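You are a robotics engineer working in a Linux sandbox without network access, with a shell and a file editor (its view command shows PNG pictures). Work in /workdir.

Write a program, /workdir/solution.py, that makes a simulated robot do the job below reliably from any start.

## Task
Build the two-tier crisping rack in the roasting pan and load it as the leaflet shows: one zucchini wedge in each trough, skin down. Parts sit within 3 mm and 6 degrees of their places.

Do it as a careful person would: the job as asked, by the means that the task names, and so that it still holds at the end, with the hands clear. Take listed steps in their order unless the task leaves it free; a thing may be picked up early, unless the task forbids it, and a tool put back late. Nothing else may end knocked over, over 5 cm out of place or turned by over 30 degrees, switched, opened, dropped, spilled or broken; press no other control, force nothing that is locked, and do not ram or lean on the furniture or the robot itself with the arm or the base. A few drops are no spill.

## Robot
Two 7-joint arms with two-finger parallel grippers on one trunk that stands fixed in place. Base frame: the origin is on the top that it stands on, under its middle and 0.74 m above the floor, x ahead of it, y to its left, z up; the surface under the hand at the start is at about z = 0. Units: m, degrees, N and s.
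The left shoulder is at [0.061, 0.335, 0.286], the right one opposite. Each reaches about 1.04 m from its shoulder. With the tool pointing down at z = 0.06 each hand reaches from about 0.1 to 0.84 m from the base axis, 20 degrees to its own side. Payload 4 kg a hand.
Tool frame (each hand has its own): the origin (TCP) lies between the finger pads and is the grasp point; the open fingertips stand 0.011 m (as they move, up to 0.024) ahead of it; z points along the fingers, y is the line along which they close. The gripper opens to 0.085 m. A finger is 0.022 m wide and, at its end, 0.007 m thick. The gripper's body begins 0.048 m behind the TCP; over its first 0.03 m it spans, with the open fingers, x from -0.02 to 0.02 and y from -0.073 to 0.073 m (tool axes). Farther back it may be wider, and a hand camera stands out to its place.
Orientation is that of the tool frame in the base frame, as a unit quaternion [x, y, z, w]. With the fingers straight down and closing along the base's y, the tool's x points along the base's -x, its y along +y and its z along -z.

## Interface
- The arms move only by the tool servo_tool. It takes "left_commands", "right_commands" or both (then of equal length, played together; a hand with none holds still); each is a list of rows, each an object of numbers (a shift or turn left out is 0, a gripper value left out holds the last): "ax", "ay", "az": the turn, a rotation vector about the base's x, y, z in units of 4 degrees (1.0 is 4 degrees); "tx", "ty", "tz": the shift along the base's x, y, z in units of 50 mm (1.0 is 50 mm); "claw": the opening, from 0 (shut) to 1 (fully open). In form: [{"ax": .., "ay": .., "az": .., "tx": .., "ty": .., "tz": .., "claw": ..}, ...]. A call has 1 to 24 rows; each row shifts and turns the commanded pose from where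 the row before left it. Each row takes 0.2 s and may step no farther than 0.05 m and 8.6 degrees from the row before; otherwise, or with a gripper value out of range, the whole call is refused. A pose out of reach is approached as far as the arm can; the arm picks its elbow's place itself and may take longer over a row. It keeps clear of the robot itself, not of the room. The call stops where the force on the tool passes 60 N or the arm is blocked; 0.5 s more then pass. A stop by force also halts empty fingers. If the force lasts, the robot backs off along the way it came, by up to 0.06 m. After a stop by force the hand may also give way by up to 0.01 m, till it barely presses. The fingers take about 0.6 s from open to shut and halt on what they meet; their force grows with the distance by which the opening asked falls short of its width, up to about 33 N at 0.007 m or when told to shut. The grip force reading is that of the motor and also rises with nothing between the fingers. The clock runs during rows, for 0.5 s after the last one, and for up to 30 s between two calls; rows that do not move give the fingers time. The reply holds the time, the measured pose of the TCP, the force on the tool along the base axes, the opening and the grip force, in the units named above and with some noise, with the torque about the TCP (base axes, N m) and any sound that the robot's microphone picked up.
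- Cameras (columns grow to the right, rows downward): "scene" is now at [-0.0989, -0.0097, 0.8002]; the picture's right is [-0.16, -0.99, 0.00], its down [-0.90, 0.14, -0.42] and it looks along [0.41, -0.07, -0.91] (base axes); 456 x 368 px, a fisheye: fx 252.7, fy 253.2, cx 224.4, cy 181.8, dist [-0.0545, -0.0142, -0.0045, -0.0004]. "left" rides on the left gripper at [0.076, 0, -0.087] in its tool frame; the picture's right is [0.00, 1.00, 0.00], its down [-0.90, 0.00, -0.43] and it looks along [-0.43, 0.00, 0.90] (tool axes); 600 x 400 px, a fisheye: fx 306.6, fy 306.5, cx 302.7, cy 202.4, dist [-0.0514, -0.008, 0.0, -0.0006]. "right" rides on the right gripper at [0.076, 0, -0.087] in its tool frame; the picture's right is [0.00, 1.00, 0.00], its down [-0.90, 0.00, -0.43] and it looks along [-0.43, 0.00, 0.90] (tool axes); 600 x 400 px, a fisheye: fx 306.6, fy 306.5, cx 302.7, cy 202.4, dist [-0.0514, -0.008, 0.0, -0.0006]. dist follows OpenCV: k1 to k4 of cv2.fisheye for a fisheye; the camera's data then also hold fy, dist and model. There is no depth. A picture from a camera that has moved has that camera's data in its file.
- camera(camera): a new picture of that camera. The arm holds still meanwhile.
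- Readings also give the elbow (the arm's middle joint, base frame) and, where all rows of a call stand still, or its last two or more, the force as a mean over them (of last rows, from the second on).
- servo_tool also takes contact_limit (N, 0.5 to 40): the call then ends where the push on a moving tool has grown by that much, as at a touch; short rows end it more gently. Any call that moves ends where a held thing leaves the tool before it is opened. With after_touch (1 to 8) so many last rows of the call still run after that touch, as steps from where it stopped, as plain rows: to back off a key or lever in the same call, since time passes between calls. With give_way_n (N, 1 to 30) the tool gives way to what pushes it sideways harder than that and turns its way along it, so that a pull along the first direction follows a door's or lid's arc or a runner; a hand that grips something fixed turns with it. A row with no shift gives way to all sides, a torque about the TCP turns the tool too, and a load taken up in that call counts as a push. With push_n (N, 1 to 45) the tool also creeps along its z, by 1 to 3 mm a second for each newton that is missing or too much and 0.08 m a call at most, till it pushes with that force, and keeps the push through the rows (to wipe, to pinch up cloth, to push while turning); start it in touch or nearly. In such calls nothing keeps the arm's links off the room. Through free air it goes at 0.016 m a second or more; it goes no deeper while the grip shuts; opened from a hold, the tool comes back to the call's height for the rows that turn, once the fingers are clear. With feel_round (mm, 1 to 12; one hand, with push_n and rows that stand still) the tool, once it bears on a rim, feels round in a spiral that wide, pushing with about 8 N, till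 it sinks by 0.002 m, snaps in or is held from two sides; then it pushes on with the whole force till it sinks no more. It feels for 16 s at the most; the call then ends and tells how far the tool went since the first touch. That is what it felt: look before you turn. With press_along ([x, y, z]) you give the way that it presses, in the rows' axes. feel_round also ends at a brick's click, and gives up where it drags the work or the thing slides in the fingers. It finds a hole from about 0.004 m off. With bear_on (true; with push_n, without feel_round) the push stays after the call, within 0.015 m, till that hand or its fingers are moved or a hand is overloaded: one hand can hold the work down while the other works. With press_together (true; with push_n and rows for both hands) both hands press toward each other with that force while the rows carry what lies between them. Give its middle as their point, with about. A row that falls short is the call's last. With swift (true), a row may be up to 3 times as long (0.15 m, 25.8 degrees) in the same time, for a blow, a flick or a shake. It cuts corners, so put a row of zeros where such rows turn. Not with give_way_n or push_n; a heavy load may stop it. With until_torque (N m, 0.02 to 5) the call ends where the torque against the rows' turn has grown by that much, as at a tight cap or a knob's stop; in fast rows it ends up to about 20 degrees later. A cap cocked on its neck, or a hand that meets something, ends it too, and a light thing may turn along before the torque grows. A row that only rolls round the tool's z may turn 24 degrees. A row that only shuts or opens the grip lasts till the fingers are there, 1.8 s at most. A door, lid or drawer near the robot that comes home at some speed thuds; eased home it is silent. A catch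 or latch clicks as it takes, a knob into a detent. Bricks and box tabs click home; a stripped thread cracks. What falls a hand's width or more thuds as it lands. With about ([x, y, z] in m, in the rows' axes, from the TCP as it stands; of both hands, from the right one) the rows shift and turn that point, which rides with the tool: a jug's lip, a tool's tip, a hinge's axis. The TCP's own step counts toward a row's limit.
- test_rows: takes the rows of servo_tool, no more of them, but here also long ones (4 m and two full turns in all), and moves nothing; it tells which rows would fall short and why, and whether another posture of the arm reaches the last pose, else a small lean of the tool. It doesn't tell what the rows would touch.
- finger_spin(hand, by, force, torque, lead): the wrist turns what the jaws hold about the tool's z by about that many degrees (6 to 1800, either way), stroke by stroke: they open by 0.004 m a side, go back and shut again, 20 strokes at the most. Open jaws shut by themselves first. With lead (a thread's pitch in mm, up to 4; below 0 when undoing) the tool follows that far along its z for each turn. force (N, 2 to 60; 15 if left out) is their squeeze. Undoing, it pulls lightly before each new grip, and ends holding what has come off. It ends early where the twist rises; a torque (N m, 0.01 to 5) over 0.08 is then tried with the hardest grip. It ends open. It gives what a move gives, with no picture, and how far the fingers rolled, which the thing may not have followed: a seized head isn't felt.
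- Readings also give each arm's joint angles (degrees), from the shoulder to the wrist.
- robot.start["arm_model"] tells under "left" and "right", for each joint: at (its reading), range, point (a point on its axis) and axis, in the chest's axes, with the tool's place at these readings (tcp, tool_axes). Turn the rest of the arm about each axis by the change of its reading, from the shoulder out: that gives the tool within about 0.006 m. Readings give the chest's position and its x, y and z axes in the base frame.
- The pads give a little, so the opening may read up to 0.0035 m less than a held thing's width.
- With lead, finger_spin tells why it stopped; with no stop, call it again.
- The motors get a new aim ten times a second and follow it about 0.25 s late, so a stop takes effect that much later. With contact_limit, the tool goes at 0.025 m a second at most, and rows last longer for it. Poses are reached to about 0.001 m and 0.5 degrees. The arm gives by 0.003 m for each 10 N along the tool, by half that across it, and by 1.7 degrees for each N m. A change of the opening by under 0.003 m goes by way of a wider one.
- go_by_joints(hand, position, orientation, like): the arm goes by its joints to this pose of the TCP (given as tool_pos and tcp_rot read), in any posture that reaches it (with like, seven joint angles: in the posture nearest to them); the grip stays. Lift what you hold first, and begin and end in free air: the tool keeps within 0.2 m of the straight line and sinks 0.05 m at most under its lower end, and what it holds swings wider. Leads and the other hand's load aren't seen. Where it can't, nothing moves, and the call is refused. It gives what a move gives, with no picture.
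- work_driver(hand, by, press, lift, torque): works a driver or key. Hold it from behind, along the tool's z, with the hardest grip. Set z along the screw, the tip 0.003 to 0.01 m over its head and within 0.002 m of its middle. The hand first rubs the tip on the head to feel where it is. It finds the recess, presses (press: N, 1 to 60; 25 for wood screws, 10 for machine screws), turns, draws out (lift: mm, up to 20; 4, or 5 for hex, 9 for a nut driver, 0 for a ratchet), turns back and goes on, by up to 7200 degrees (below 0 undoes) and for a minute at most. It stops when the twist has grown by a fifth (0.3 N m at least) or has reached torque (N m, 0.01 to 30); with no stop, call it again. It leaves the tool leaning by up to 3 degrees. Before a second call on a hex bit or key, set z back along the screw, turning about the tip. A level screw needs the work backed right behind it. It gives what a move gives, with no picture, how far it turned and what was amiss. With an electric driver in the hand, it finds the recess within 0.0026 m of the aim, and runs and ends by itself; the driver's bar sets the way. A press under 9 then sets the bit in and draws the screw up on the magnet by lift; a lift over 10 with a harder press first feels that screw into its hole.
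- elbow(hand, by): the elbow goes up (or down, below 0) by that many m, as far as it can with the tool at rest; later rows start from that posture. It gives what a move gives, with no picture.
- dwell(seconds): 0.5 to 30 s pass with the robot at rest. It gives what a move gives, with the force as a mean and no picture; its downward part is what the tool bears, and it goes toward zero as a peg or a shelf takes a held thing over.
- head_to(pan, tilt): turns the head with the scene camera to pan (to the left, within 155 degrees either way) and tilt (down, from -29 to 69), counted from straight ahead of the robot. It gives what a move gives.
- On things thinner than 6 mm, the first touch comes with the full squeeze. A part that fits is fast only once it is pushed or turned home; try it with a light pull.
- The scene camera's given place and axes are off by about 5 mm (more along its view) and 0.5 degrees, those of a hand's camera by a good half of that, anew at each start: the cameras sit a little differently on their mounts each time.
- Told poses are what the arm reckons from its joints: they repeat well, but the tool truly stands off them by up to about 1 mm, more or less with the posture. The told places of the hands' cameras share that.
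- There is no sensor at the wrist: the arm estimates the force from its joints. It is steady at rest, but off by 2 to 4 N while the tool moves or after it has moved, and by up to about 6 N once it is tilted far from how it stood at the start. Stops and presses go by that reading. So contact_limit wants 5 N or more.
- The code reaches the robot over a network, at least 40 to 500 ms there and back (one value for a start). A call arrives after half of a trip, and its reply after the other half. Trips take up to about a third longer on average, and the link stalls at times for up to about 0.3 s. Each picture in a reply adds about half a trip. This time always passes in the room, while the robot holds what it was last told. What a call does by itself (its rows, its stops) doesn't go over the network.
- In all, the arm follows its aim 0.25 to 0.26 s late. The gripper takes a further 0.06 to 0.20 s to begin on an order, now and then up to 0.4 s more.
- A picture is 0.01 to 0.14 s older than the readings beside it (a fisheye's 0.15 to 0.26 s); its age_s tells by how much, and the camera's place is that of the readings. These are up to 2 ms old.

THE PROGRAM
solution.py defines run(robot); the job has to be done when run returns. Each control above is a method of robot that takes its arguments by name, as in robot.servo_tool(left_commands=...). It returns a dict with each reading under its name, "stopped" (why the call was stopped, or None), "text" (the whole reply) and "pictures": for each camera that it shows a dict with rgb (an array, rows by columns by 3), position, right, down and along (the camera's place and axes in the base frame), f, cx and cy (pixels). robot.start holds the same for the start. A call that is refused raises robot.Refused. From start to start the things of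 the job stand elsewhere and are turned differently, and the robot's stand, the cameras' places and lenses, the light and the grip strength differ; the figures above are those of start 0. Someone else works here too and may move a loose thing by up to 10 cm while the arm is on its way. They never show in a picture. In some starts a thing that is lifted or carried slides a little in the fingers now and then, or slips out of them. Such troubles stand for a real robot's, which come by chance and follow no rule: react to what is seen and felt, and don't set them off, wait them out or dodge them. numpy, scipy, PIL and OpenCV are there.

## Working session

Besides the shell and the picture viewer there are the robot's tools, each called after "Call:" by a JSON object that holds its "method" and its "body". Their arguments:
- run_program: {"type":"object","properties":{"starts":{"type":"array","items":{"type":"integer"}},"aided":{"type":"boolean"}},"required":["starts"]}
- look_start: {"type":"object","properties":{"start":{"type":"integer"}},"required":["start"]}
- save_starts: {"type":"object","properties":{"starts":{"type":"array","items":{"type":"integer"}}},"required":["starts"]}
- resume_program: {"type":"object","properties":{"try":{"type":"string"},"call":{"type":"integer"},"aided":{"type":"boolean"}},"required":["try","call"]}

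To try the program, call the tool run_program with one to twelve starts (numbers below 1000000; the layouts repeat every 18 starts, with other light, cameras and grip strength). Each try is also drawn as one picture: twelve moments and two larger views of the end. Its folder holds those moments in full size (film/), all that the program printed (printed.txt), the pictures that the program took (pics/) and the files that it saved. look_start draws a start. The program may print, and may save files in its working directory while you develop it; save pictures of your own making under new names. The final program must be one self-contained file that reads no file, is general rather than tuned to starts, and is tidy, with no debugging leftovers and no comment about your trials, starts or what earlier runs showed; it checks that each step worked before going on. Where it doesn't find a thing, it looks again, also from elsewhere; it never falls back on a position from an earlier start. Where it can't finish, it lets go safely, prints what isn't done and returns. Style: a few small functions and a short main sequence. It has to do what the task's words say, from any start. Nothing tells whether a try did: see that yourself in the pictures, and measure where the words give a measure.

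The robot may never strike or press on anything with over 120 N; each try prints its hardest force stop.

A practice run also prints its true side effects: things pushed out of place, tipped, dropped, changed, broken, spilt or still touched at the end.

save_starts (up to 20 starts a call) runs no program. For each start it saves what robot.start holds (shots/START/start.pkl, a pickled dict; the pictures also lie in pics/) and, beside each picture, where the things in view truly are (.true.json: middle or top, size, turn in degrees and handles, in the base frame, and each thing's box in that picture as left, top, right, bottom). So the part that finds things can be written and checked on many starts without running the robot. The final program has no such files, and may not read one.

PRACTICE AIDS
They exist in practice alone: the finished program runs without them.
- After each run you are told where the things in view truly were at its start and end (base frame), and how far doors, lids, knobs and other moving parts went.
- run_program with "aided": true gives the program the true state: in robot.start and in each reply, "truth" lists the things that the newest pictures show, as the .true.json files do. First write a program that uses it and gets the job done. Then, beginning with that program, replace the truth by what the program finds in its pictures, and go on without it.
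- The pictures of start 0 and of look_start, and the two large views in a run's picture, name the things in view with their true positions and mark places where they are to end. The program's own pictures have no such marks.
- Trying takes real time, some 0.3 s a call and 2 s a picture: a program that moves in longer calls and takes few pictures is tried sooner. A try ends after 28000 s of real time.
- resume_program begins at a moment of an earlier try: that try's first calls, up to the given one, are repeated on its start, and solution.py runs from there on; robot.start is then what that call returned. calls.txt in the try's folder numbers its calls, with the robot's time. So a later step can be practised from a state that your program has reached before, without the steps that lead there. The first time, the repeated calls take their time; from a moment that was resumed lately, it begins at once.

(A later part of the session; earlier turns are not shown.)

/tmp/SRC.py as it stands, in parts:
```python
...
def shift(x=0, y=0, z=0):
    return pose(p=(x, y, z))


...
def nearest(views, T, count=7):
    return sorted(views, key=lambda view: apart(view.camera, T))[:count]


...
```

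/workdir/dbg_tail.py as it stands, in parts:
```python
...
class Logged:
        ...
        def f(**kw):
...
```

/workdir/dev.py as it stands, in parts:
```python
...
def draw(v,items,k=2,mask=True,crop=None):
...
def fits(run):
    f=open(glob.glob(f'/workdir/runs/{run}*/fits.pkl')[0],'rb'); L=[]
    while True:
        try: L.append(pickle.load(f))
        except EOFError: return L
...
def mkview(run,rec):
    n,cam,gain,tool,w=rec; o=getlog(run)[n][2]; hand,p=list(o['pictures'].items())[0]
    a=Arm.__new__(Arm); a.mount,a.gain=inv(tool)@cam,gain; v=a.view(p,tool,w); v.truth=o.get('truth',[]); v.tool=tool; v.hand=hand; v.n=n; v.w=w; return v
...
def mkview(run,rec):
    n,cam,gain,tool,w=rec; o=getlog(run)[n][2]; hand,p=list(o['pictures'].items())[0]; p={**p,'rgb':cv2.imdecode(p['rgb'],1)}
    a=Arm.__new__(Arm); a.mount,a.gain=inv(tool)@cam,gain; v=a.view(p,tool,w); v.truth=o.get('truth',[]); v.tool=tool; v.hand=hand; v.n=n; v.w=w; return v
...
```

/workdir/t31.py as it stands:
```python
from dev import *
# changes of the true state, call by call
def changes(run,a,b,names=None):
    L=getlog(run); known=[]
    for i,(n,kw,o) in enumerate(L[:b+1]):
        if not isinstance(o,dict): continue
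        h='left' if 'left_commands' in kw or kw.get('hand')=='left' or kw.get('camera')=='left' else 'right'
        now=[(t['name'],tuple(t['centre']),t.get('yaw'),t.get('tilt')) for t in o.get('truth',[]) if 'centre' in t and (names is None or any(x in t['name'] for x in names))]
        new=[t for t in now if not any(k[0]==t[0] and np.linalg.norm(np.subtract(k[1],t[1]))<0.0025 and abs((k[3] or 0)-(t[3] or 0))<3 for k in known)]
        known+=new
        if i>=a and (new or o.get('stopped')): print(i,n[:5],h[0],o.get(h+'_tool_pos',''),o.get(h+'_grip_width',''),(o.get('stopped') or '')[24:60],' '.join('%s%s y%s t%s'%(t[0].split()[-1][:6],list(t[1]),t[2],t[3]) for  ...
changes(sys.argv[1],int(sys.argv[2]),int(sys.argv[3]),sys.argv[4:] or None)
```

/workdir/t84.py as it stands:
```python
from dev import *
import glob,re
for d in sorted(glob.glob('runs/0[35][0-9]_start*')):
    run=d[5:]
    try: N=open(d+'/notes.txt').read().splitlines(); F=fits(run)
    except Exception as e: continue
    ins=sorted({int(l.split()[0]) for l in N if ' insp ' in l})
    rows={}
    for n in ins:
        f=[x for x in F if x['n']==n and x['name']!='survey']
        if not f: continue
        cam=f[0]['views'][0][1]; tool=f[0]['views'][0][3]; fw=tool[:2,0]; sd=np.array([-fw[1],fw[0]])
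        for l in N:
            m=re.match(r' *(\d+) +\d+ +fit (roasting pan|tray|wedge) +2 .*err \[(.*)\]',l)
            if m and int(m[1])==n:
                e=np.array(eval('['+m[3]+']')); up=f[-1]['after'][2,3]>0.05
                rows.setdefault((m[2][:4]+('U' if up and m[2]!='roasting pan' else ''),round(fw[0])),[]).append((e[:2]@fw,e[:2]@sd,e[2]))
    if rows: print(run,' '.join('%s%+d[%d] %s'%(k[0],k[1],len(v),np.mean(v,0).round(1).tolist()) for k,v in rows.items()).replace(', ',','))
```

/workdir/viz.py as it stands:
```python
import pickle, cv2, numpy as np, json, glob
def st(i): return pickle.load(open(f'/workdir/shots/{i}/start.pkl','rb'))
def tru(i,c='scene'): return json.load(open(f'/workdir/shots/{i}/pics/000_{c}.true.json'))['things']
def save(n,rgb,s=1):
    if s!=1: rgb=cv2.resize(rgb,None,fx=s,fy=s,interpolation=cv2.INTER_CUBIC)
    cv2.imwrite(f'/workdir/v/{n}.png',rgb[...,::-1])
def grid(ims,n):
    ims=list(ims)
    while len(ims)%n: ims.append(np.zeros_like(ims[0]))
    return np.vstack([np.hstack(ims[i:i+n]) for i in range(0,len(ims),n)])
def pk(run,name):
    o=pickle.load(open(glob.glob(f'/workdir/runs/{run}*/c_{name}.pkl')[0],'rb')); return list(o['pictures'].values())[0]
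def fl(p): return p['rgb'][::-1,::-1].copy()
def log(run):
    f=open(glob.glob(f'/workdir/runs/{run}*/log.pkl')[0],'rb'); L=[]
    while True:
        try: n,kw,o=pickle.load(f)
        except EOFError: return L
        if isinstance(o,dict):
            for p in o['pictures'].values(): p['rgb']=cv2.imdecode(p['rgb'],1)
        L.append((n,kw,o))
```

Call:
{"method": "run_program", "body": {"starts": [64,68,79,54,55,56], "aided": true}}

```text
start 64: the program ran to its end; ended at 1365 s after 836 calls; force stops 0; side effects: none; picture: runs/054_start64/film.png
truly, at the start (base frame, m): roasting pan middle [0.302, 0.285, 0.012], turned -90.0 degrees; trough tray middle [0.28, -0.05, 0.036], turned -90.0 degrees; zucchini wedge middle [0.185, 0.706, 0.025], turned -129.0 degrees; zucchini wedge middle [0.155, 0.585, 0.015], turned 159.0 degrees; zucchini wedge middle [0.257, 0.601, 0.028], turned 86.0 degrees; zucchini wedge middle [0.29, 0.514, 0.028], turned 71.0 degrees; trough tray middle [0.418, -0.05, 0.036], turned -90.0 degrees; zucchini wedge middle [0.419, 0.743, 0.015], turned -29.0 degrees; zucchini wedge middle [0.383, 0.599, 0.028], turned -94.0 degrees; zucchini wedge middle [0.446, 0.285, 0.015], turned 69.0 degrees; zucchini wedge middle [0.292, 0.751, 0.024], turned 178.0 degrees; rack post middle [0.095, -0.115, 0.037], turned -35.0 degrees; rack post middle [0.168, 0.132, 0.037], turned -171.0 degrees; rack post middle [0.103, -0.178, 0.037], turned -1.0 degrees; rack post middle [0.138, -0.176, 0.037], turned -155.0 degrees; rack board middle [0.33, -0.05, 0.013], turned -90.0 degrees
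truly, at the end (base frame, m): roasting pan middle [0.302, 0.285, 0.012], turned -90.0 degrees; trough tray middle [0.302, 0.284, 0.09], turned -90.0 degrees; zucchini wedge middle [0.303, 0.248, 0.088], turned 89.0 degrees; zucchini wedge middle [0.303, 0.32, 0.088], turned 88.0 degrees; zucchini wedge middle [0.301, 0.32, 0.026], turned 90.0 degrees; zucchini wedge middle [0.304, 0.372, 0.088], turned 90.0 degrees; trough tray middle [0.302, 0.284, 0.028], turned -90.0 degrees; zucchini wedge middle [0.303, 0.371, 0.026], turned -90.0 degrees; zucchini wedge middle [0.302, 0.196, 0.026], turned -90.0 degrees; zucchini wedge middle [0.303, 0.249, 0.026], turned 90.0 degrees; zucchini wedge middle [0.302, 0.197, 0.088], turned 90.0 degrees; rack post middle [0.349, 0.164, 0.043], turned -6.0 degrees; rack post middle [0.253, 0.165, 0.043], turned -170.0 degrees; rack post middle [0.255, 0.404, 0.043], turned -3.0 degrees; red napkin middle [0.297, -0.318, 0.02], its own corners [[0.263, -0.262, 0.001], [0.216, -0.331, 0.003], [0.271, -0.399, 0.016], [0.409, -0.234, 0.024]], 24% lying open; orange t-shirt middle [0.297, 0.845, 0.02], its own corners (two of the hem, then the upper outer ends) [[0.389, 0.92, 0.002], [0.318, 0.914, 0.002], [0.231, 0.97, 0.003], [0.341, 0.701, 0.021]], the middle of its top edge [0.199, 0.831, 0.002], 31% lying open
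Setback: the wedge slipped in the fingers.
The rack is built and loaded.

start 68: the program ran to its end; ended at 933 s after 628 calls; force stops 0; side effects: none; picture: runs/054_start68/film.png
truly, at the start (base frame, m): roasting pan middle [0.31, 0.175, 0.012], turned -90.0 degrees; trough tray middle [0.28, -0.15, 0.036], turned -90.0 degrees; zucchini wedge middle [0.387, 0.454, 0.021], turned -5.0 degrees; zucchini wedge middle [0.271, 0.442, 0.028], turned 91.0 degrees; zucchini wedge middle [0.251, 0.615, 0.015], turned 101.0 degrees; zucchini wedge middle [0.219, 0.394, 0.028], turned -94.0 degrees; trough tray middle [0.418, -0.15, 0.036], turned -90.0 degrees; zucchini wedge middle [0.407, 0.638, 0.022], turned -12.0 degrees; zucchini wedge middle [0.162, 0.564, 0.015], turned 164.0 degrees; zucchini wedge middle [0.446, 0.124, 0.015], turned 136.0 degrees; zucchini wedge middle [0.489, 0.435, 0.023], turned -69.0 degrees; rack post middle [0.115, -0.031, 0.037], turned -145.0 degrees; rack post middle [0.136, -0.238, 0.037], turned -34.0 degrees; rack post middle [0.183, -0.077, 0.049], turned -6.0 degrees; rack post middle [0.208, 0.015, 0.037], turned -42.0 degrees; draining platter middle [0.32, 0.475, 0.008], turned -90.0 degrees
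truly, at the end (base frame, m): roasting pan middle [0.31, 0.175, 0.012], turned -90.0 degrees; trough tray middle [0.31, 0.174, 0.09], turned -90.0 degrees; zucchini wedge middle [0.31, 0.211, 0.088], turned -90.0 degrees; zucchini wedge middle [0.311, 0.139, 0.088], turned 90.0 degrees; zucchini wedge middle [0.31, 0.087, 0.088], turned -90.0 degrees; trough tray middle [0.31, 0.174, 0.028], turned -90.0 degrees; zucchini wedge middle [0.31, 0.087, 0.026], turned -90.0 degrees; zucchini wedge middle [0.31, 0.263, 0.088], turned 90.0 degrees; zucchini wedge middle [0.31, 0.138, 0.026], turned -90.0 degrees; rack post middle [0.262, 0.055, 0.043], turned -146.0 degrees; rack post middle [0.357, 0.294, 0.043], turned 12.0 degrees; rack post middle [0.358, 0.055, 0.043], turned -6.0 degrees; rack post middle [0.261, 0.294, 0.043], turned -11.0 degrees; orange t-shirt middle [0.282, 0.735, 0.031], its own corners (two of the hem, then the upper outer ends) [[0.361, 0.74, 0.001], [0.289, 0.732, 0.001], [0.233, 0.834, 0.001], [0.337, 0.659, 0.001]], the middle of its top edge [0.198, 0.759, 0.005], 20% lying open; red napkin middle [0.297, -0.418, 0.02], its own corners [[0.263, -0.362, 0.001], [0.216, -0.431, 0.003], [0.271, -0.499, 0.016], [0.409, -0.334, 0.024]], 24% lying open; rack board middle [0.33, -0.15, 0.013], turned -90.0 degrees
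The rack is built and loaded.

start 79: the program ran to its end; ended at 1206 s after 785 calls; force stops 0; side effects: none; picture: runs/054_start79/film.png
truly, at the start (base frame, m): roasting pan middle [0.294, 0.073, 0.012], turned -87.0 degrees; trough tray middle [0.28, -0.25, 0.036], turned -90.0 degrees; zucchini wedge middle [0.372, 0.515, 0.015], turned 98.0 degrees; zucchini wedge middle [0.117, 0.22, 0.015], turned -155.0 degrees; zucchini wedge middle [0.387, 0.396, 0.02], turned -176.0 degrees; zucchini wedge middle [0.223, 0.299, 0.028], turned 131.0 degrees; trough tray middle [0.418, -0.25, 0.036], turned -90.0 degrees; zucchini wedge middle [0.16, 0.415, 0.015], turned 10.0 degrees; zucchini wedge middle [0.26, 0.542, 0.023], turned -167.0 degrees; zucchini wedge middle [0.467, 0.268, 0.015], turned 179.0 degrees; zucchini wedge middle [0.458, 0.141, 0.015], turned 172.0 degrees; rack post middle [0.186, -0.411, 0.037], turned 113.0 degrees; rack post middle [0.144, -0.347, 0.037], turned -144.0 degrees; rack post middle [0.183, -0.104, 0.037], turned 147.0 degrees; rack post middle [0.109, -0.053, 0.037], turned -173.0 degrees; leaflet middle [0.61, 0.075, 0.133], turned -90.0 degrees
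truly, at the end (base frame, m): roasting pan middle [0.294, 0.073, 0.012], turned -87.0 degrees; trough tray middle [0.28, -0.25, 0.036], turned -90.0 degrees; zucchini wedge middle [0.372, 0.515, 0.015], turned 98.0 degrees; zucchini wedge middle [0.296, 0.035, 0.026], turned -87.0 degrees; zucchini wedge middle [0.387, 0.396, 0.02], turned -176.0 degrees; zucchini wedge middle [0.299, -0.014, 0.026], turned 93.0 degrees; trough tray middle [0.294, 0.072, 0.028], turned -87.0 degrees; zucchini wedge middle [0.16, 0.415, 0.015], turned 10.0 degrees; zucchini wedge middle [0.26, 0.542, 0.023], turned -167.0 degrees; zucchini wedge middle [0.293, 0.108, 0.026], turned 92.0 degrees; zucchini wedge middle [0.29, 0.16, 0.026], turned 94.0 degrees; rack post middle [0.336, 0.195, 0.043], turned -94.0 degrees; rack post middle [0.159, -0.319, 0.017], turned 70.0 degrees; rack post middle [0.252, -0.051, 0.043], turned 120.0 degrees; rack post middle [0.348, -0.046, 0.043], turned 160.0 degrees; orange t-shirt middle [0.283, 0.636, 0.032], its own corners (two of the hem, then the upper outer ends) [[0.361, 0.64, 0.001], [0.289, 0.632, 0.001], [0.233, 0.734, 0.001], [0.338, 0.559, 0.001]], the middle of its top edge [0.198, 0.658, 0.006], 21% lying open
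Setback: the left hand did not get there: stopped in row 10 (left hand): the held thing left the tool; the commanded pose is now the measured one.
Setback: no post can be taken.
Setback: no post can be taken.
Setback: no post can be taken.
Setback: the post is not where it was.
Not done: post missing; upper tray missing; wedge on the upper tray missing; wedge on the upper tray missing; wedge on the upper tray missing; wedge on the upper tray missing.

start 54: the program ran to its end; ended at 1397 s after 802 calls; force stops 0; side effects: none; picture: runs/054_start54/film.png
truly, at the start (base frame, m): roasting pan middle [0.308, -0.127, 0.012], turned -89.0 degrees; trough tray middle [0.28, -0.45, 0.036], turned -90.0 degrees; zucchini wedge middle [0.201, 0.275, 0.029], turned 83.0 degrees; zucchini wedge middle [0.141, 0.134, 0.015], turned 13.0 degrees; zucchini wedge middle [0.239, 0.191, 0.029], turned -74.0 degrees; zucchini wedge middle [0.446, -0.051, 0.015], turned -31.0 degrees; trough tray middle [0.418, -0.45, 0.036], turned -90.0 degrees; zucchini wedge middle [0.448, 0.319, 0.015], turned 36.0 degrees; zucchini wedge middle [0.279, 0.103, 0.028], turned -74.0 degrees; zucchini wedge middle [0.328, 0.354, 0.023], turned -31.0 degrees; zucchini wedge middle [0.439, 0.089, 0.03], turned -34.0 degrees; rack post middle [0.202, -0.287, 0.037], turned 118.0 degrees; rack post middle [0.127, -0.131, 0.037], turned 111.0 degrees; rack post middle [0.148, -0.179, 0.037], turned -105.0 degrees; rack post middle [0.144, -0.323, 0.037], turned 140.0 degrees; leaflet middle [0.612, -0.022, 0.133], turned -92.0 degrees
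truly, at the end (base frame, m): roasting pan middle [0.308, -0.127, 0.012], turned -89.0 degrees; trough tray middle [0.308, -0.125, 0.09], turned -89.0 degrees; zucchini wedge middle [0.309, -0.162, 0.088], turned 91.0 degrees; zucchini wedge middle [0.309, -0.163, 0.026], turned -89.0 degrees; zucchini wedge middle [0.31, -0.213, 0.026], turned 91.0 degrees; trough tray middle [0.308, -0.125, 0.028], turned -89.0 degrees; zucchini wedge middle [0.308, -0.089, 0.088], turned 91.0 degrees; zucchini wedge middle [0.307, -0.039, 0.088], turned -89.0 degrees; zucchini wedge middle [0.309, -0.214, 0.088], turned -89.0 degrees; rack post middle [0.354, -0.005, 0.043], turned 30.0 degrees; rack post middle [0.262, -0.246, 0.043], turned 80.0 degrees; rack post middle [0.358, -0.245, 0.043], turned -134.0 degrees; rack post middle [0.258, -0.005, 0.043], turned 170.0 degrees; carrier cover middle [0.375, 0.73, 0.053], turned -90.0 degrees; red napkin middle [0.298, -0.718, 0.02], its own corners [[0.263, -0.662, 0.001], [0.216, -0.731, 0.003], [0.271, -0.799, 0.016], [0.41, -0.634, 0.024]], 24% lying open; horseradish pot middle [0.24, 0.71, 0.021], turned -90.0 degrees
The rack is built and loaded.

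start 55: the program ran to its end; ended at 1213 s after 791 calls; force stops 0; side effects: none; picture: runs/054_start55/film.png
truly, at the start (base frame, m): roasting pan middle [0.333, -0.029, 0.012], turned -92.0 degrees; trough tray middle [0.28, -0.35, 0.036], turned -90.0 degrees; zucchini wedge middle [0.229, 0.405, 0.015], turned 90.0 degrees; zucchini wedge middle [0.298, 0.327, 0.027], turned 98.0 degrees; zucchini wedge middle [0.259, 0.248, 0.028], turned -89.0 degrees; zucchini wedge middle [0.403, 0.182, 0.029], turned 73.0 degrees; trough tray middle [0.418, -0.35, 0.036], turned -90.0 degrees; zucchini wedge middle [0.405, 0.423, 0.015], turned -89.0 degrees; zucchini wedge middle [0.488, 0.253, 0.015], turned -6.0 degrees; zucchini wedge middle [0.378, 0.25, 0.028], turned -87.0 degrees; zucchini wedge middle [0.104, 0.075, 0.015], turned 111.0 degrees; rack post middle [0.107, -0.091, 0.037], turned -179.0 degrees; rack post middle [0.105, -0.143, 0.037], turned -78.0 degrees; rack post middle [0.108, -0.46, 0.037], turned -107.0 degrees; rack post middle [0.168, -0.199, 0.037], turned -129.0 degrees; leaflet middle [0.61, -0.025, 0.133], turned -90.0 degrees
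truly, at the end (base frame, m): roasting pan middle [0.333, -0.029, 0.012], turned -92.0 degrees; trough tray middle [0.333, -0.029, 0.09], turned 88.0 degrees; zucchini wedge middle [0.332, -0.064, 0.088], turned 88.0 degrees; zucchini wedge middle [0.337, 0.059, 0.088], turned 88.0 degrees; zucchini wedge middle [0.33, -0.116, 0.088], turned 88.0 degrees; trough tray middle [0.333, -0.029, 0.028], turned -92.0 degrees; zucchini wedge middle [0.334, 0.007, 0.088], turned -92.0 degrees; zucchini wedge middle [0.331, -0.065, 0.026], turned 88.0 degrees; zucchini wedge middle [0.33, -0.116, 0.026], turned -92.0 degrees; rack post middle [0.386, 0.089, 0.043], turned 179.0 degrees; rack post middle [0.376, -0.151, 0.043], turned -81.0 degrees; rack post middle [0.29, 0.093, 0.043], turned 70.0 degrees; rack post middle [0.28, -0.147, 0.043], turned 167.0 degrees; red napkin middle [0.298, -0.618, 0.02], its own corners [[0.263, -0.562, 0.001], [0.216, -0.631, 0.003], [0.271, -0.699, 0.016], [0.41, -0.534, 0.024]], 24% lying open; carrier cover middle [0.375, 0.83, 0.053], turned -90.0 degrees; orange t-shirt middle [0.282, 0.534, 0.03], its own corners (two of the hem, then the upper outer ends) [[0.361, 0.54, 0.001], [0.289, 0.532, 0.001], [0.233, 0.634, 0.001], [0.337, 0.458, 0.001]], the middle of its top edge [0.198, 0.559, 0.005], 21% lying open
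The rack is built and loaded.

start 56: the program ran to its end; ended at 1559 s after 974 calls; force stops 0; side effects: none; picture: runs/054_start56/film.png
truly, at the start (base frame, m): roasting pan middle [0.276, -0.219, 0.012], turned -87.0 degrees; trough tray middle [0.28, -0.55, 0.036], turned -90.0 degrees; zucchini wedge middle [0.407, 0.083, 0.028], turned -91.0 degrees; zucchini wedge middle [0.097, -0.167, 0.015], turned 87.0 degrees; zucchini wedge middle [0.439, -0.012, 0.029], turned -88.0 degrees; zucchini wedge middle [0.127, -0.076, 0.015], turned 37.0 degrees; trough tray middle [0.418, -0.55, 0.036], turned -90.0 degrees; zucchini wedge middle [0.257, 0.016, 0.022], turned -17.0 degrees; zucchini wedge middle [0.421, -0.129, 0.015], turned 2.0 degrees; zucchini wedge middle [0.253, 0.213, 0.015], turned -98.0 degrees; zucchini wedge middle [0.475, -0.321, 0.015], turned 171.0 degrees; rack post middle [0.267, -0.712, 0.037], turned 54.0 degrees; rack post middle [0.123, -0.605, 0.037], turned 4.0 degrees; rack post middle [0.129, -0.644, 0.037], turned -114.0 degrees; rack post middle [0.149, -0.402, 0.037], turned 42.0 degrees; leaflet middle [0.61, -0.225, 0.133], turned -90.0 degrees
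truly, at the end (base frame, m): roasting pan middle [0.276, -0.219, 0.012], turned -87.0 degrees; trough tray middle [0.275, -0.219, 0.09], turned -87.0 degrees; zucchini wedge middle [0.271, -0.132, 0.026], turned 93.0 degrees; zucchini wedge middle [0.271, -0.13, 0.088], turned -87.0 degrees; trough tray middle [0.275, -0.219, 0.028], turned -87.0 degrees; zucchini wedge middle [0.257, 0.02, 0.02], turned 0.0 degrees; zucchini wedge middle [0.28, -0.306, 0.026], turned 93.0 degrees; zucchini wedge middle [0.274, -0.182, 0.088], turned 93.0 degrees; zucchini wedge middle [0.279, -0.306, 0.088], turned -87.0 degrees; rack post middle [0.329, -0.337, 0.043], turned 37.0 degrees; rack post middle [0.222, -0.101, 0.043], turned 67.0 degrees; rack post middle [0.233, -0.341, 0.043], turned 73.0 degrees; orange t-shirt middle [0.282, 0.336, 0.031], its own corners (two of the hem, then the upper outer ends) [[0.361, 0.34, 0.001], [0.289, 0.332, 0.001], [0.233, 0.434, 0.001], [0.337, 0.259, 0.001]], the middle of its top edge [0.198, 0.359, 0.005], 20% lying open; carrier cover middle [0.375, 0.63, 0.053], turned -90.0 degrees; rack board middle [0.33, -0.55, 0.013], turned -90.0 degrees; horseradish pot middle [0.24, 0.61, 0.021], turned -90.0 degrees
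Setback: the fingers landed on something beside the wedge.
Setback: the fingers landed on something beside the wedge.
Setback: the fingers landed on something beside the wedge.
Setback: the fingers landed on something beside the wedge.
Setback: the fingers landed on something beside the wedge.
Not done: wedge on the upper tray missing.
```

```bash
cd /workdir; python3 rs.py 054; sed -n '/TROUBLE/,$p' runs/054_start79/notes.txt | grep -v "insp\|fit roasting\|fit tray\|fit wedge" | cut -c1-200; python3 t31.py 054_start79 380 785 post | cut -c1-200
```

```text
== 054_start54 L0 802  1397 END | The rack is built and loaded. | worst 2.9 mm 1 deg p[-48,120,43]:[0,3,0] y0 t0 w[0,36,88]:[1,2,0] y0 t0
     219   397 HEAP [0.283, 0.451] []
     219   397 DRAW right cost 3.3 [0.328, 0.352, 0.008] yaw 59 lean 28 helper 16
     245   464 PUTBACK
     258   502 HEAP [0.287, 0.43] [[0.285, 0.426, 0.024]]
     268   522 HEAP [0.288, 0.44] [[0.284, 0.438, 0.022]]
     390   730 SHOVE wedge left seated open 0.027 [0.311, -0.163, 0.011] [-2.0, 0.0, 0.0] 0
     421   772 SHOVE tray left seated open 0.022 [0.309, -0.122, 0.004] [-1.0, -3.9, 0.0] 0
     452   815 SHOVE wedge left seated open 0.027 [0.307, -0.163, 0.01] [1.8, 0.0, 0.0] 0
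     474   844 SHOVE wedge left seated open 0.027 [0.306, -0.037, 0.011] [0.8, 0.0, 0.0] 0
     504   887 SHOVE wedge left seated open 0.027 [0.308, -0.089, 0.011] [0.1, 0.0, 0.0] 0
     523   913 SHOVE wedge left seated open 0.027 [0.306, -0.039, 0.011] [0.6, 0.0, 0.0] 0
     593  1028 SHOVE tray left seated open 0.022 [0.309, -0.124, 0.066] [-0.7, -1.8, 0.0] 0
     749  1300 SHOVE wedge left seated open 0.027 [0.309, -0.158, 0.074] [-0.8, 0.0, 0.0] 0
     769  1327 SHOVE wedge right seated open 0.027 [0.307, -0.037, 0.073] [0.4, 0.0, 0.0] 0
== 054_start55 L1 791  1213 END | The rack is built and loaded. | worst 1.4 mm 0 deg 
     219   358 SHOVE tray left seated open 0.022 [0.333, -0.024, 0.004] [0.8, -3.9, 0.0] 0
     250   394 SHOVE wedge right seated open 0.027 [0.335, 0.01, 0.011] [-0.7, 0.0, 0.0] 0
     405   643 SHOVE tray left seated open 0.022 [0.335, -0.028, 0.004] [-1.6, 0.2, 0.0] 0
     436   680 SHOVE wedge right seated open 0.027 [0.333, 0.009, 0.011] [1.9, 0.0, 0.0] 0
     466   736 SHOVE wedge left seated open 0.027 [0.328, -0.116, 0.011] [1.8, 0.0, 0.0] 0
     592   927 SHOVE wedge left loose open 0.016 [0.406, 0.423, 0.0] [0.0, 6.0, -0.1] 0
     639  1000 SHOVE wedge left loose open 0.016 [0.22, 0.413, -0.02] [0.0, 18.9, 1.8] 0
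     698  1088 SHOVE tray left seated open 0.022 [0.333, -0.03, 0.065] [-0.3, 1.9, 0.0] 0
     728  1122 SHOVE wedge right seated open 0.027 [0.328, -0.115, 0.073] [1.9, 0.0, 0.0] 0
     760  1174 SHOVE wedge left seated open 0.027 [0.338, 0.059, 0.073] [-1.7, 0.0, 0.0] 0
== 054_start56 L2 974  1559 END | Not done: wedge on the upper tray missing. | worst 2.2 mm 0 deg w[0,-36,88]:- w[0,87,88]:[0,2,0] y0 t0
     220   341 SHOVE tray left seated open 0.022 [0.275, -0.217, 0.004] [-0.2, -2.5, 0.0] 0
     379   613 SHOVE tray left seated open 0.022 [0.276, -0.219, 0.004] [-1.0, -0.4, 0.0] 0
     507   823 SHOVE wedge right loose open 0.016 [0.251, 0.016, 0.01] [0.0, 11.0, -4.7] 11
     526   855 SHOVE wedge right loose open 0.016 [0.254, 0.212, -0.001] [0.0, 12.0, 0.2] 0
     575   949 SHOVE wedge right loose open 0.016 [0.24, 0.02, 0.008] [0.0, -11.1, 4.7] 11
     609  1003 TROUBLE the fingers landed on something beside the wedge
     684  1108 SHOVE wedge right loose open 0.016 [0.245, 0.02, 0.006] [0.0, 11.9, -1.4] 0
     718  1167 TROUBLE the fingers landed on something beside the wedge
     804  1291 TROUBLE the fingers landed on something beside the wedge
     884  1411 TROUBLE the fingers landed on something beside the wedge
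     970  1544 TROUBLE the fingers landed on something beside the wedge
== 054_start64 L10 836  1365 END | The rack is built and loaded. | worst 2.0 mm 2 deg 
     215   343 SHOVE tray right seated open 0.022 [0.303, 0.289, 0.004] [0.2, -4.0, 0.0] 0
     247   395 HEAP [0.291, 0.843] []
     247   395 SHOVE wedge left loose open 0.036 [0.293, 0.75, 0.009] [-120.4, 15.3, 7.7] 0
     270   447 SHOVE wedge left loose open 0.036 [0.273, 0.636, 0.016] [-13.9, -14.9, 8.3] 0
     293   479 DRAW right cost 2.4 [0.286, 0.62, 0.021] yaw 86 lean 44 helper 8
     319   541 TROUBLE the wedge slipped in the fingers
     395   659 SHOVE wedge right seated open 0.027 [0.304, 0.251, 0.012] [-1.1, 0.0, 0.0] 0
     428   709 SHOVE wedge right seated open 0.027 [0.305, 0.323, 0.011] [-1.4, 0.0, 0.0] 0
     586   959 SHOVE tray right seated open 0.022 [0.304, 0.287, 0.004] [-1.0, -1.9, 0.0] 0
     617  1010 SHOVE wedge right seated open 0.027 [0.301, 0.248, 0.011] [1.8, 0.0, 0.0] 0
     815  1319 HEAP [0.279, 0.758] [[0.277, 0.75, 0.024]]
     825  1342 HEAP [0.288, 0.818] [[0.291, 0.823, 0.02]]
     835  1361 HEAP [0.291, 0.837] [[0.297, 0.845, 0.02]]
== 054_start68 L14 628   933 END | The rack is built and loaded. | worst 1.4 mm 1 deg 
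     382   578 SHOVE tray right seated open 0.022 [0.31, 0.174, 0.065] [-0.0, 1.0, 0.0] 0
     470   705 SHOVE wedge left loose open 0.016 [0.251, 0.615, 0.001] [0.0, 12.0, -0.1] 0
     519   776 SHOVE wedge left loose open 0.016 [0.39, 0.453, 0.005] [0.0, 11.4, 3.7] 0
     578   859 SHOVE wedge right seated open 0.027 [0.308, 0.209, 0.073] [1.8, 0.0, 0.0] 0
     598   888 SHOVE wedge left seated open 0.027 [0.31, 0.087, 0.073] [0.1, 0.0, 0.0] 0
== 054_start79 L7 785  1206 END | Not done: post missing; upper tray missing; wedge on the upp | worst 2.1 mm 1 deg t[0,0,90]:- p[-48,120,43]:- w[0,-87,88]:- w[0,-36,88]:- w[0,36,88]:- w[0,87,88]:-
      96   147 SHOVE tray right seated open 0.022 [0.294, 0.076, 0.004] [0.2, -1.8, 0.0] 0
     127   184 SHOVE tray right seated open 0.022 [0.294, 0.075, 0.004] [0.2, -0.6, 0.0] 1
     280   414 SHOVE tray right seated open 0.022 [0.293, 0.077, 0.004] [0.5, -2.4, 0.0] 0
     311   452 SHOVE tray right seated open 0.022 [0.293, 0.076, 0.004] [0.2, -1.6, 0.0] 0
     445   666 TROUBLE the left hand did not get there: stopped in row 10 (left hand): the held thing left the tool; the commanded pose is n
     511   755 found ro1.00 pl0.83 le0.75 tr0.69 we0.86 we0.79 we0.89 we0.87 po0.65 po0.80 po0.70 tr0.66 we0.94 we0.93 weS41_0.85 we0.81 cl0
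     519   783 SHOVE wedge left seated open 0.027 [0.299, -0.014, 0.012] [-1.7, 0.0, 0.0] 0
     552   841 TROUBLE no post can be taken
     625   933 found ro1.00 pl0.82 le0.82 tr0.76 we0.82 we0.70 we0.89 we0.86 po0.65 po0.80 po0.70 tr0.65 we0.92 we0.92 we0.85 weS41_0.85 cl0
     633   961 TROUBLE no post can be taken
     694  1043 found ro0.98 pl0.79 le0.62 tr0.81 we0.85 we0.72 we0.90 we0.91 po0.65 po0.80 po0.70 tr0.64 we0.93 we0.92 weS38_0.87 we0.81 cl0
     702  1073 TROUBLE no post can be taken
     782  1198 TROUBLE the post is not where it was
445   666 TROUBLE the left hand did not get there: stopped in row 10 (left hand): the held thing left the tool; the commanded pose is now the measured one
446   667   grip 0.006 -> 0.0059 0.0
511   755 found ro1.00 pl0.83 le0.75 tr0.69 we0.86 we0.79 we0.89 we0.87 po0.65 po0.80 po0.70 tr0.66 we0.94 we0.93 weS41_0.85 we0.81 cl0.00
519   783 SHOVE wedge left seated open 0.027 [0.299, -0.014, 0.012] [-1.7, 0.0, 0.0] 0
526   801   grip 0.027 -> 0.0267 0.0
532   809   lower gap -0.8  xy [-0.5, 0.2] [-2.2, -0.2, -0.2]
533   810   grip 0.019 -> 0.0240 23.5
538   816   grip 0.027 -> 0.0267 0.0
552   841 TROUBLE no post can be taken
625   933 found ro1.00 pl0.82 le0.82 tr0.76 we0.82 we0.70 we0.89 we0.86 po0.65 po0.80 po0.70 tr0.65 we0.92 we0.92 we0.85 weS41_0.85 cl0.00
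633   961 TROUBLE no post can be taken
694  1043 found ro0.98 pl0.79 le0.62 tr0.81 we0.85 we0.72 we0.90 we0.91 po0.65 po0.80 po0.70 tr0.64 we0.93 we0.92 weS38_0.87 we0.81 cl0.00
702  1073 TROUBLE no post can be taken
769  1160 found ro1.00 pl0.80 le0.72 tr0.80 we0.84 we0.75 we0.90 we0.95 po0.65 po0.80 po0.70 tr0.60 we0.94 we0.92 weS38_0.86 we0.81 poL0.21 cl0.00
777  1188 PICK post right cost 6.7 [0.172, -0.19, 0.006] yaw 94 lean 58 off 1 -> post [-0.048, 0.12]
782  1198   fit post  1 0.16 NO [0.0, 0.0, 0.0] [0.0, 0.0, 0.0] err [13.2, 128.8, -11.2] tilt 89/110
782  1198 TROUBLE the post is not where it was
785  1206 END
385 servo l [0.1091, -0.0527, 0.1836] 0.0189  post[0.109, -0.052, 0.174] y-173.0 t0
386 servo l [0.347, -0.0054, 0.1822] 0.0189  post[0.347, -0.005, 0.172] y160.0 t0
389 servo l [0.3483, -0.0464, 0.0925] 0.0189  post[0.348, -0.046, 0.083] y160.0 t0
392 servo l [0.3485, -0.046, 0.0874] 0.0189  post[0.348, -0.046, 0.078] y160.0 t0
393 servo l [0.3484, -0.046, 0.0585] 0.0189  post[0.348, -0.046, 0.049] y160.0 t0
394 servo l [0.3481, -0.0463, 0.0526] 0.0189 and): the force on the tool changed  post[0.348, -0.046, 0.043] y160.0 t0
414 servo r [0.1898, -0.4129, 0.1818] 0.0189  post[0.186, -0.411, 0.173] y113.0 t0
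415 servo r [0.4753, -0.1015, 0.1814] 0.0189  post[0.474, -0.106, 0.173] y-139.0 t2
416 servo r [0.3525, 0.1684, 0.1803] 0.0189  post[0.355, 0.164, 0.172] y-94.0 t0
419 servo r [0.333, 0.1988, 0.0926] 0.0189  post[0.336, 0.195, 0.084] y-94.0 t0
422 servo r [0.3334, 0.1994, 0.0861] 0.0189  post[0.336, 0.195, 0.078] y-94.0 t0
423 servo r [0.3331, 0.1987, 0.0588] 0.0189  post[0.336, 0.195, 0.05] y-94.0 t0
424 servo r [0.3333, 0.199, 0.0517] 0.0189 hand): the force on the tool changed post[0.336, 0.195, 0.043] y-94.0 t0
444 servo l [0.1686, -0.3449, 0.181] 0.0189  post[0.164, -0.347, 0.172] y-144.0 t0
445 servo l [0.2264, -0.2266, 0.1802] 0.0 hand): the held thing left the tool; post[0.159, -0.319, 0.017] y70.0 t110
```

```bash
cd /workdir && grep -B9 "TROUBLE" runs/054_start56/notes.txt | grep -v "insp\|fit roasting\|fit tray" | cut -c1-170;  grep -B6 "TROUBLE" runs/054_start64/notes.txt | cut -c1-170
```

```text
587   972   lower gap -0.7  xy [1.1, 0.4] [0.9, -2.3, 1.6]
588   973   grip 0.016 -> 0.0164 1.2
593   979   grip 0.016 -> 0.0161 0.0
597   983   fit wedge  1 0.90 OK [2.3, 8.6, -8.3] [5.4, -5.4, -9.3] err [-1.0, -0.8, -0.4] tilt 9/14
597   983 PICK wedge right cost 7.2 [0.244, 0.02, 0.006] yaw 94 lean 17 off 21 -> wedge on the upper tray [0.0, -0.036]
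602   993   fit platter  1 0.97 OK [-0.0, -0.3, 0.0] [0.0, 0.0, 0.2] 
602   993   fit wedge  1 0.96 OK [-1.0, -0.1, -0.2] [0.1, -0.1, 0.4] err [-0.8, -1.8, -0.6] tilt 9/14
606   997   fit wedge  2 0.94 OK [-0.2, -0.0, -0.4] [1.4, 0.6, -0.1] err [-0.5, -1.9, -1.0] tilt 10/14
609  1003   lower gap 3.5 touch xy [0.7, -0.0] [-0.7, -1.7, 1.2]
609  1003 TROUBLE the fingers landed on something beside the wedge
--
695  1128   lower gap -0.6  xy [0.1, 0.0] [0.9, -4.3, 0.0]
696  1130   grip 0.016 -> 0.0161 0.0
701  1135   grip 0.016 -> 0.0177 2.3
705  1140   fit wedge  1 0.95 OK [0.8, 1.3, 1.9] [13.3, 0.3, -1.4] err [-0.6, -0.8, 0.1] tilt 2/0
705  1140 PICK wedge left cost 5.1 [0.257, 0.019, 0.006] yaw -90 lean 3 off 0 -> wedge on the upper tray [0.0, -0.036]
711  1157   fit platter  1 1.00 OK [0.3, 1.3, 0.0] [0.0, 0.0, -0.1] 
711  1157   fit wedge  1 0.92 OK [-0.2, 0.5, -1.3] [0.1, -1.6, -0.1] err [-0.0, -0.2, -1.2] tilt 2/0
715  1162   fit wedge  2 0.83 OK [-0.2, -0.3, 0.1] [0.7, 0.9, 0.1] err [-0.5, -0.2, -1.1] tilt 2/0
718  1167   lower gap 6.4 touch xy [0.7, -0.6] [0.6, -0.7, 0.3]
718  1167 TROUBLE the fingers landed on something beside the wedge
--
792  1266   fit wedge  2 0.91 OK [-0.1, 0.5, 0.2] [0.2, 0.0, -0.1] err [-1.2, 0.4, 1.5] tilt 0/0
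792  1266   fit wedge  2 0.95 OK [0.1, 0.0, 0.1] [-0.4, 0.3, -0.0] err [-0.2, -1.0, 0.2] tilt 1/0
792  1266 PICK wedge left cost 5.7 [0.257, 0.019, 0.005] yaw -90 lean 3 off 20 -> wedge on the upper tray [0.0, -0.036]
797  1281   fit platter  1 0.96 OK [0.1, -0.1, 0.0] [0.0, 0.0, -0.1] 
797  1281   fit wedge  1 0.92 OK [-0.0, 0.3, 0.3] [-0.3, -0.6, -0.0] err [0.4, -0.3, -0.4] tilt 1/0
801  1286   fit wedge  2 0.81 OK [-0.1, -0.1, 0.0] [1.3, 0.0, 0.0] err [0.0, -0.2, -0.3] tilt 1/0
804  1291   lower gap 6.6 touch xy [0.9, 0.2] [0.7, -0.3, 0.2]
804  1291 TROUBLE the fingers landed on something beside the wedge
--
872  1387   fit wedge  2 0.90 OK [0.1, -0.4, 0.0] [-0.7, -0.0, 0.1] err [-1.3, 0.3, 1.7] tilt 1/0
872  1387   fit wedge  2 0.91 OK [-0.2, -0.1, 0.1] [0.9, 0.1, 0.0] err [-0.5, -1.1, 0.3] tilt 1/0
872  1387 PICK wedge left cost 5.2 [0.257, 0.019, 0.005] yaw -90 lean 3 off -20 -> wedge on the upper tray [0.0, -0.036]
877  1402   fit platter  1 1.00 OK [-0.1, 0.2, 0.0] [0.0, 0.0, -0.1] 
877  1402   fit wedge  1 0.91 OK [-1.3, 0.3, -0.8] [-0.2, -1.8, 0.0] err [0.2, 0.4, -0.8] tilt 1/0
881  1406   fit wedge  2 0.86 OK [-0.0, -0.2, -0.5] [0.7, 1.2, 0.0] err [-0.1, 0.1, -1.3] tilt 1/0
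884  1411   lower gap 7.0 touch xy [0.3, -0.1] [-0.6, 0.3, 0.4]
884  1411 TROUBLE the fingers landed on something beside the wedge
--
958  1512   fit wedge  2 0.89 OK [-0.1, -0.3, 0.0] [-1.3, 0.1, 0.0] err [-1.5, 0.3, 1.3] tilt 2/0
958  1512   fit wedge  2 0.91 OK [-0.3, 0.3, -0.0] [1.3, -0.0, 0.1] err [-0.9, -1.2, -0.2] tilt 2/0
958  1512 PICK wedge left cost 5.4 [0.257, 0.019, 0.006] yaw 90 lean 3 off -0 -> wedge on the upper tray [0.0, -0.036]
963  1534   fit platter  1 1.00 OK [-0.6, 2.2, 0.0] [0.0, 0.0, -0.2] 
963  1534   fit wedge  1 0.97 OK [-1.7, -0.5, -0.7] [1.2, 0.1, -0.2] err [-0.6, 0.9, -0.6] tilt 1/0
967  1538   fit wedge  2 0.95 OK [0.9, 0.6, -0.1] [1.5, 0.1, 0.1] err [-0.4, 0.0, -0.7] tilt 2/0
970  1544   lower gap 6.6 touch xy [0.1, -0.2] [0.4, -0.6, 1.2]
970  1544 TROUBLE the fingers landed on something beside the wedge
299   493   fit wedge  1 0.89 OK [-1.2, -0.1, -0.5] [-0.0, 3.4, 0.3] err [0.6, 0.4, -0.5] tilt 4/0
299   493   fit wedge  1 0.90 OK [1.1, 0.9, 1.1] [6.1, -0.5, -0.0] err [0.3, 0.1, 2.1] tilt 11/12
303   498   fit wedge  2 0.77 OK [0.5, -0.7, -0.6] [0.2, 2.5, -0.2] err [1.1, 1.3, 1.7] tilt 9/12
306   504   lower gap -2.5  xy [-0.2, -0.8] [2.5, -0.8, -1.8]
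307   505   grip 0.026 -> 0.0300 13.5
315   528 STOP servo_tool stopped in row 7 (right hand): the held thing left the tool; the commanded pose is now the measured one
319   541 TROUBLE the wedge slipped in the fingers
```

```bash
cd /workdir && grep "fit roasting pan  2\|insp .* tray misfit\|fit tray  2\|SHOVE tray" runs/054_start54/notes.txt | grep -v "wedge on" | awk '{print}' | cut -c1-140 | tail -42; python3 t84.py | tail -6; python3 - <<'E'
from dev import *
run='054_start79'
sv=[f for f in fits(run) if f['name']=='survey'][1]
V=[mkview(run,r) for r in sv['views']]
p=np.array([0.159,-0.319,0.017])
ims=[draw(v,[],k=3,mask=False,crop=(p,50)) for v in nearest(V,shift(*p),8)]
save('a',grid(ims,4))
E
```

```text
173   320   fit tray  2 0.77 OK [-0.3, -0.2, -0.1] [-0.0, 0.0, 0.0] err [0.2, 0.1, 0.0] tilt 0/0
201   364   fit tray  2 0.78 OK [-0.0, 0.1, -0.2] [-0.1, 0.0, 0.0] err [0.4, 0.2, 0.1] tilt 0/0
219   397   fit roasting pan  2 0.89 OK [-0.1, 0.0, 0.0] [0.0, 0.0, -0.0] err [0.2, 0.4, 0.0] tilt 0/0
219   397   fit tray  2 0.90 OK [0.5, -0.3, -0.0] [0.0, -0.1, 0.2] err [0.5, -0.1, 0.0] tilt 0/0
219   397  insp lower tray misfit 0.27 [0.4, 0.4, 0.0] [-0.2, -0.1, 0.1]
287   555   fit tray  2 0.88 OK [-0.1, -0.1, -0.1] [0.0, 0.0, 0.0] err [0.4, -1.0, -0.3] tilt 0/0
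315   600   fit tray  2 0.70 OK [0.1, -0.2, 0.4] [-0.1, 0.1, 0.0] err [-0.0, -1.6, 0.2] tilt 0/0
344   654   fit tray  2 0.85 OK [0.5, 0.4, -0.1] [0.2, -0.1, 0.1] err [0.7, -0.5, 0.2] tilt 0/0
373   704   fit tray  2 0.71 OK [-0.1, -0.1, -0.3] [0.0, -0.1, -0.0] err [0.3, 0.2, 0.2] tilt 0/0
390   730   fit roasting pan  2 0.78 OK [0.2, 0.1, 0.0] [0.0, 0.0, -0.1] err [0.4, 0.5, 0.0] tilt 0/0
390   730   fit tray  2 0.83 OK [-0.0, -0.1, -0.4] [0.1, -0.1, 0.1] err [0.3, 0.6, 0.0] tilt 0/0
390   730  insp lower tray misfit 0.36 [1.0, 0.1, 0.0] [0.0, -0.1, 0.0]
421   772   fit roasting pan  2 0.96 OK [-0.2, 0.1, 0.0] [0.0, 0.0, 0.0] err [0.1, 0.6, 0.0] tilt 0/0
421   772   fit tray  2 0.80 OK [-0.0, 3.8, -0.1] [0.0, 0.0, -0.1] err [0.0, 0.5, -0.1] tilt 0/0
421   772  insp lower tray misfit 1.37 [1.0, 3.9, -0.1] [0.0, -0.1, -0.1]
421   772 SHOVE tray left seated open 0.022 [0.309, -0.122, 0.004] [-1.0, -3.9, 0.0] 0
430   784   fit tray  2 0.71 OK [-0.2, -0.4, -0.1] [-0.1, -0.0, 0.0] err [-0.2, 0.7, -0.5] tilt 0/0
452   815   fit roasting pan  2 0.88 OK [-0.0, 0.2, 0.0] [0.0, 0.0, 0.0] err [0.1, -0.2, 0.0] tilt 0/0
452   815   fit tray  2 0.81 OK [-0.2, 0.0, -0.0] [0.0, 0.0, 0.0] err [0.3, 0.1, -0.4] tilt 0/0
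452   815  insp lower tray misfit 0.52 [0.3, 1.3, -0.4] [-0.0, -0.1, 0.1]
504   887   fit roasting pan  2 0.88 OK [0.1, 0.1, 0.0] [0.0, 0.0, 0.0] err [0.2, -0.1, 0.0] tilt 0/0
504   887   fit tray  2 0.82 OK [-0.0, 0.0, -0.1] [-0.0, 0.0, 0.0] err [0.4, 0.2, -0.4] tilt 0/0
504   887  insp lower tray misfit 0.54 [0.2, 1.4, -0.4] [-0.0, -0.1, 0.2]
554   955   fit roasting pan  2 0.84 OK [-0.0, -0.0, 0.0] [0.0, 0.0, -0.0] err [0.2, -0.2, 0.0] tilt 0/0
554   955   fit tray  2 0.83 OK [0.0, 0.1, 0.1] [-0.0, 0.0, -0.0] err [0.4, 0.3, -0.3] tilt 0/0
554   955  insp lower tray misfit 0.55 [0.3, 1.4, -0.3] [-0.1, -0.0, 0.1]
564   975   fit tray  2 0.66 OK [-0.4, 0.1, 0.2] [0.2, -0.1, -0.0] err [0.2, 0.5, -0.1] tilt 0/0
575   994   fit roasting pan  2 0.83 OK [-0.3, 0.1, 0.0] [0.0, 0.0, -0.0] err [-0.4, -0.2, 0.0] tilt 0/0
593  1028   fit tray  2 0.68 OK [0.4, -0.4, 0.0] [0.1, -0.1, -0.2] err [0.8, 0.6, -0.4] tilt 0/0
593  1028  insp upper tray misfit 0.64 [0.7, 1.8, -0.4] [0.0, -0.1, -0.0]
593  1028 SHOVE tray left seated open 0.022 [0.309, -0.124, 0.066] [-0.7, -1.8, 0.0] 0
601  1037   fit tray  2 0.73 OK [-0.5, -0.2, -0.3] [-0.1, -0.1, 0.0] err [0.4, 0.4, -0.3] tilt 0/0
623  1066   fit tray  2 0.68 OK [-0.1, -0.2, -0.3] [-0.0, -0.1, 0.0] err [-0.1, 0.1, -0.5] tilt 0/0
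623  1066  insp upper tray misfit 0.15 [-0.2, 0.2, -0.5] [-0.0, -0.3, -0.0]
643  1104   fit tray  2 0.51 OK [0.3, 0.2, -0.2] [0.1, -0.1, 0.1] err [-0.4, 0.1, -0.5] tilt 0/0
673  1160   fit tray  2 0.58 OK [0.1, 0.2, 0.0] [0.1, -0.0, -0.1] err [-0.2, -0.6, -0.4] tilt 1/0
702  1212   fit tray  2 0.57 OK [-0.2, 0.1, -0.2] [0.0, -0.0, -0.1] err [-0.5, -0.4, -0.4] tilt 0/0
731  1268   fit tray  2 0.64 OK [-0.2, 0.0, 0.2] [-0.0, 0.0, -0.0] err [0.2, -0.1, -0.1] tilt 0/0
749  1300   fit tray  2 0.68 OK [0.4, -0.0, -0.1] [0.0, -0.0, 0.2] err [0.4, -0.1, -0.5] tilt 0/0
749  1300  insp upper tray misfit 0.43 [0.4, 1.1, -0.5] [0.0, -0.3, 0.1]
801  1390   fit tray  2 0.68 OK [-0.1, -0.0, 0.2] [-0.1, -0.0, -0.1] err [0.3, -0.1, -0.3] tilt 0/0
801  1390  insp upper tray misfit 0.38 [0.3, 1.0, -0.3] [-0.1, -0.3, 0.1]
054_start54 roas+1[7] [0.2,0.2,0.0] tray+1[7] [0.4,0.2,-0.2] wedg+1[24] [-0.1,0.4,-0.2] trayU+1[4] [0.4,0.1,-0.4] wedgU+1[8] [-0.1,0.5,-0.3]
054_start55 roas+1[8] [0.2,0.9,0.0] tray+1[8] [0.2,0.5,-0.4] wedg+1[28] [-0.4,1.1,-0.6] trayU+1[5] [0.2,0.8,-0.7] wedgU+1[16] [-0.3,0.9,-0.7]
054_start56 roas+1[5] [-0.9,-0.3,0.0] tray+1[5] [-0.8,-0.6,0.2] wedg+1[16] [-1.2,-0.6,0.2] trayU+1[5] [-0.4,-0.2,0.4] wedgU+1[12] [-1.2,-0.6,0.5]
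054_start64 roas+1[9] [0.8,0.3,0.0] tray+1[9] [0.8,0.5,-0.1] wedg+1[32] [0.4,0.7,-0.2] trayU+1[2] [0.3,0.8,-0.3] wedgU+1[4] [0.2,0.8,-0.4]
054_start68 roas+1[3] [0.1,-0.3,0.0] tray+1[3] [0.0,-0.5,0.0] wedg+1[8] [-0.0,-0.2,-0.1] trayU+1[4] [-0.1,-0.3,-0.8] wedgU+1[8] [-0.2,-0.3,-0.5]
054_start79 roas+1[11] [-0.2,1.2,0.0] tray+1[11] [0.5,1.6,0.3] wedg+1[32] [-0.3,1.6,0.1]
```

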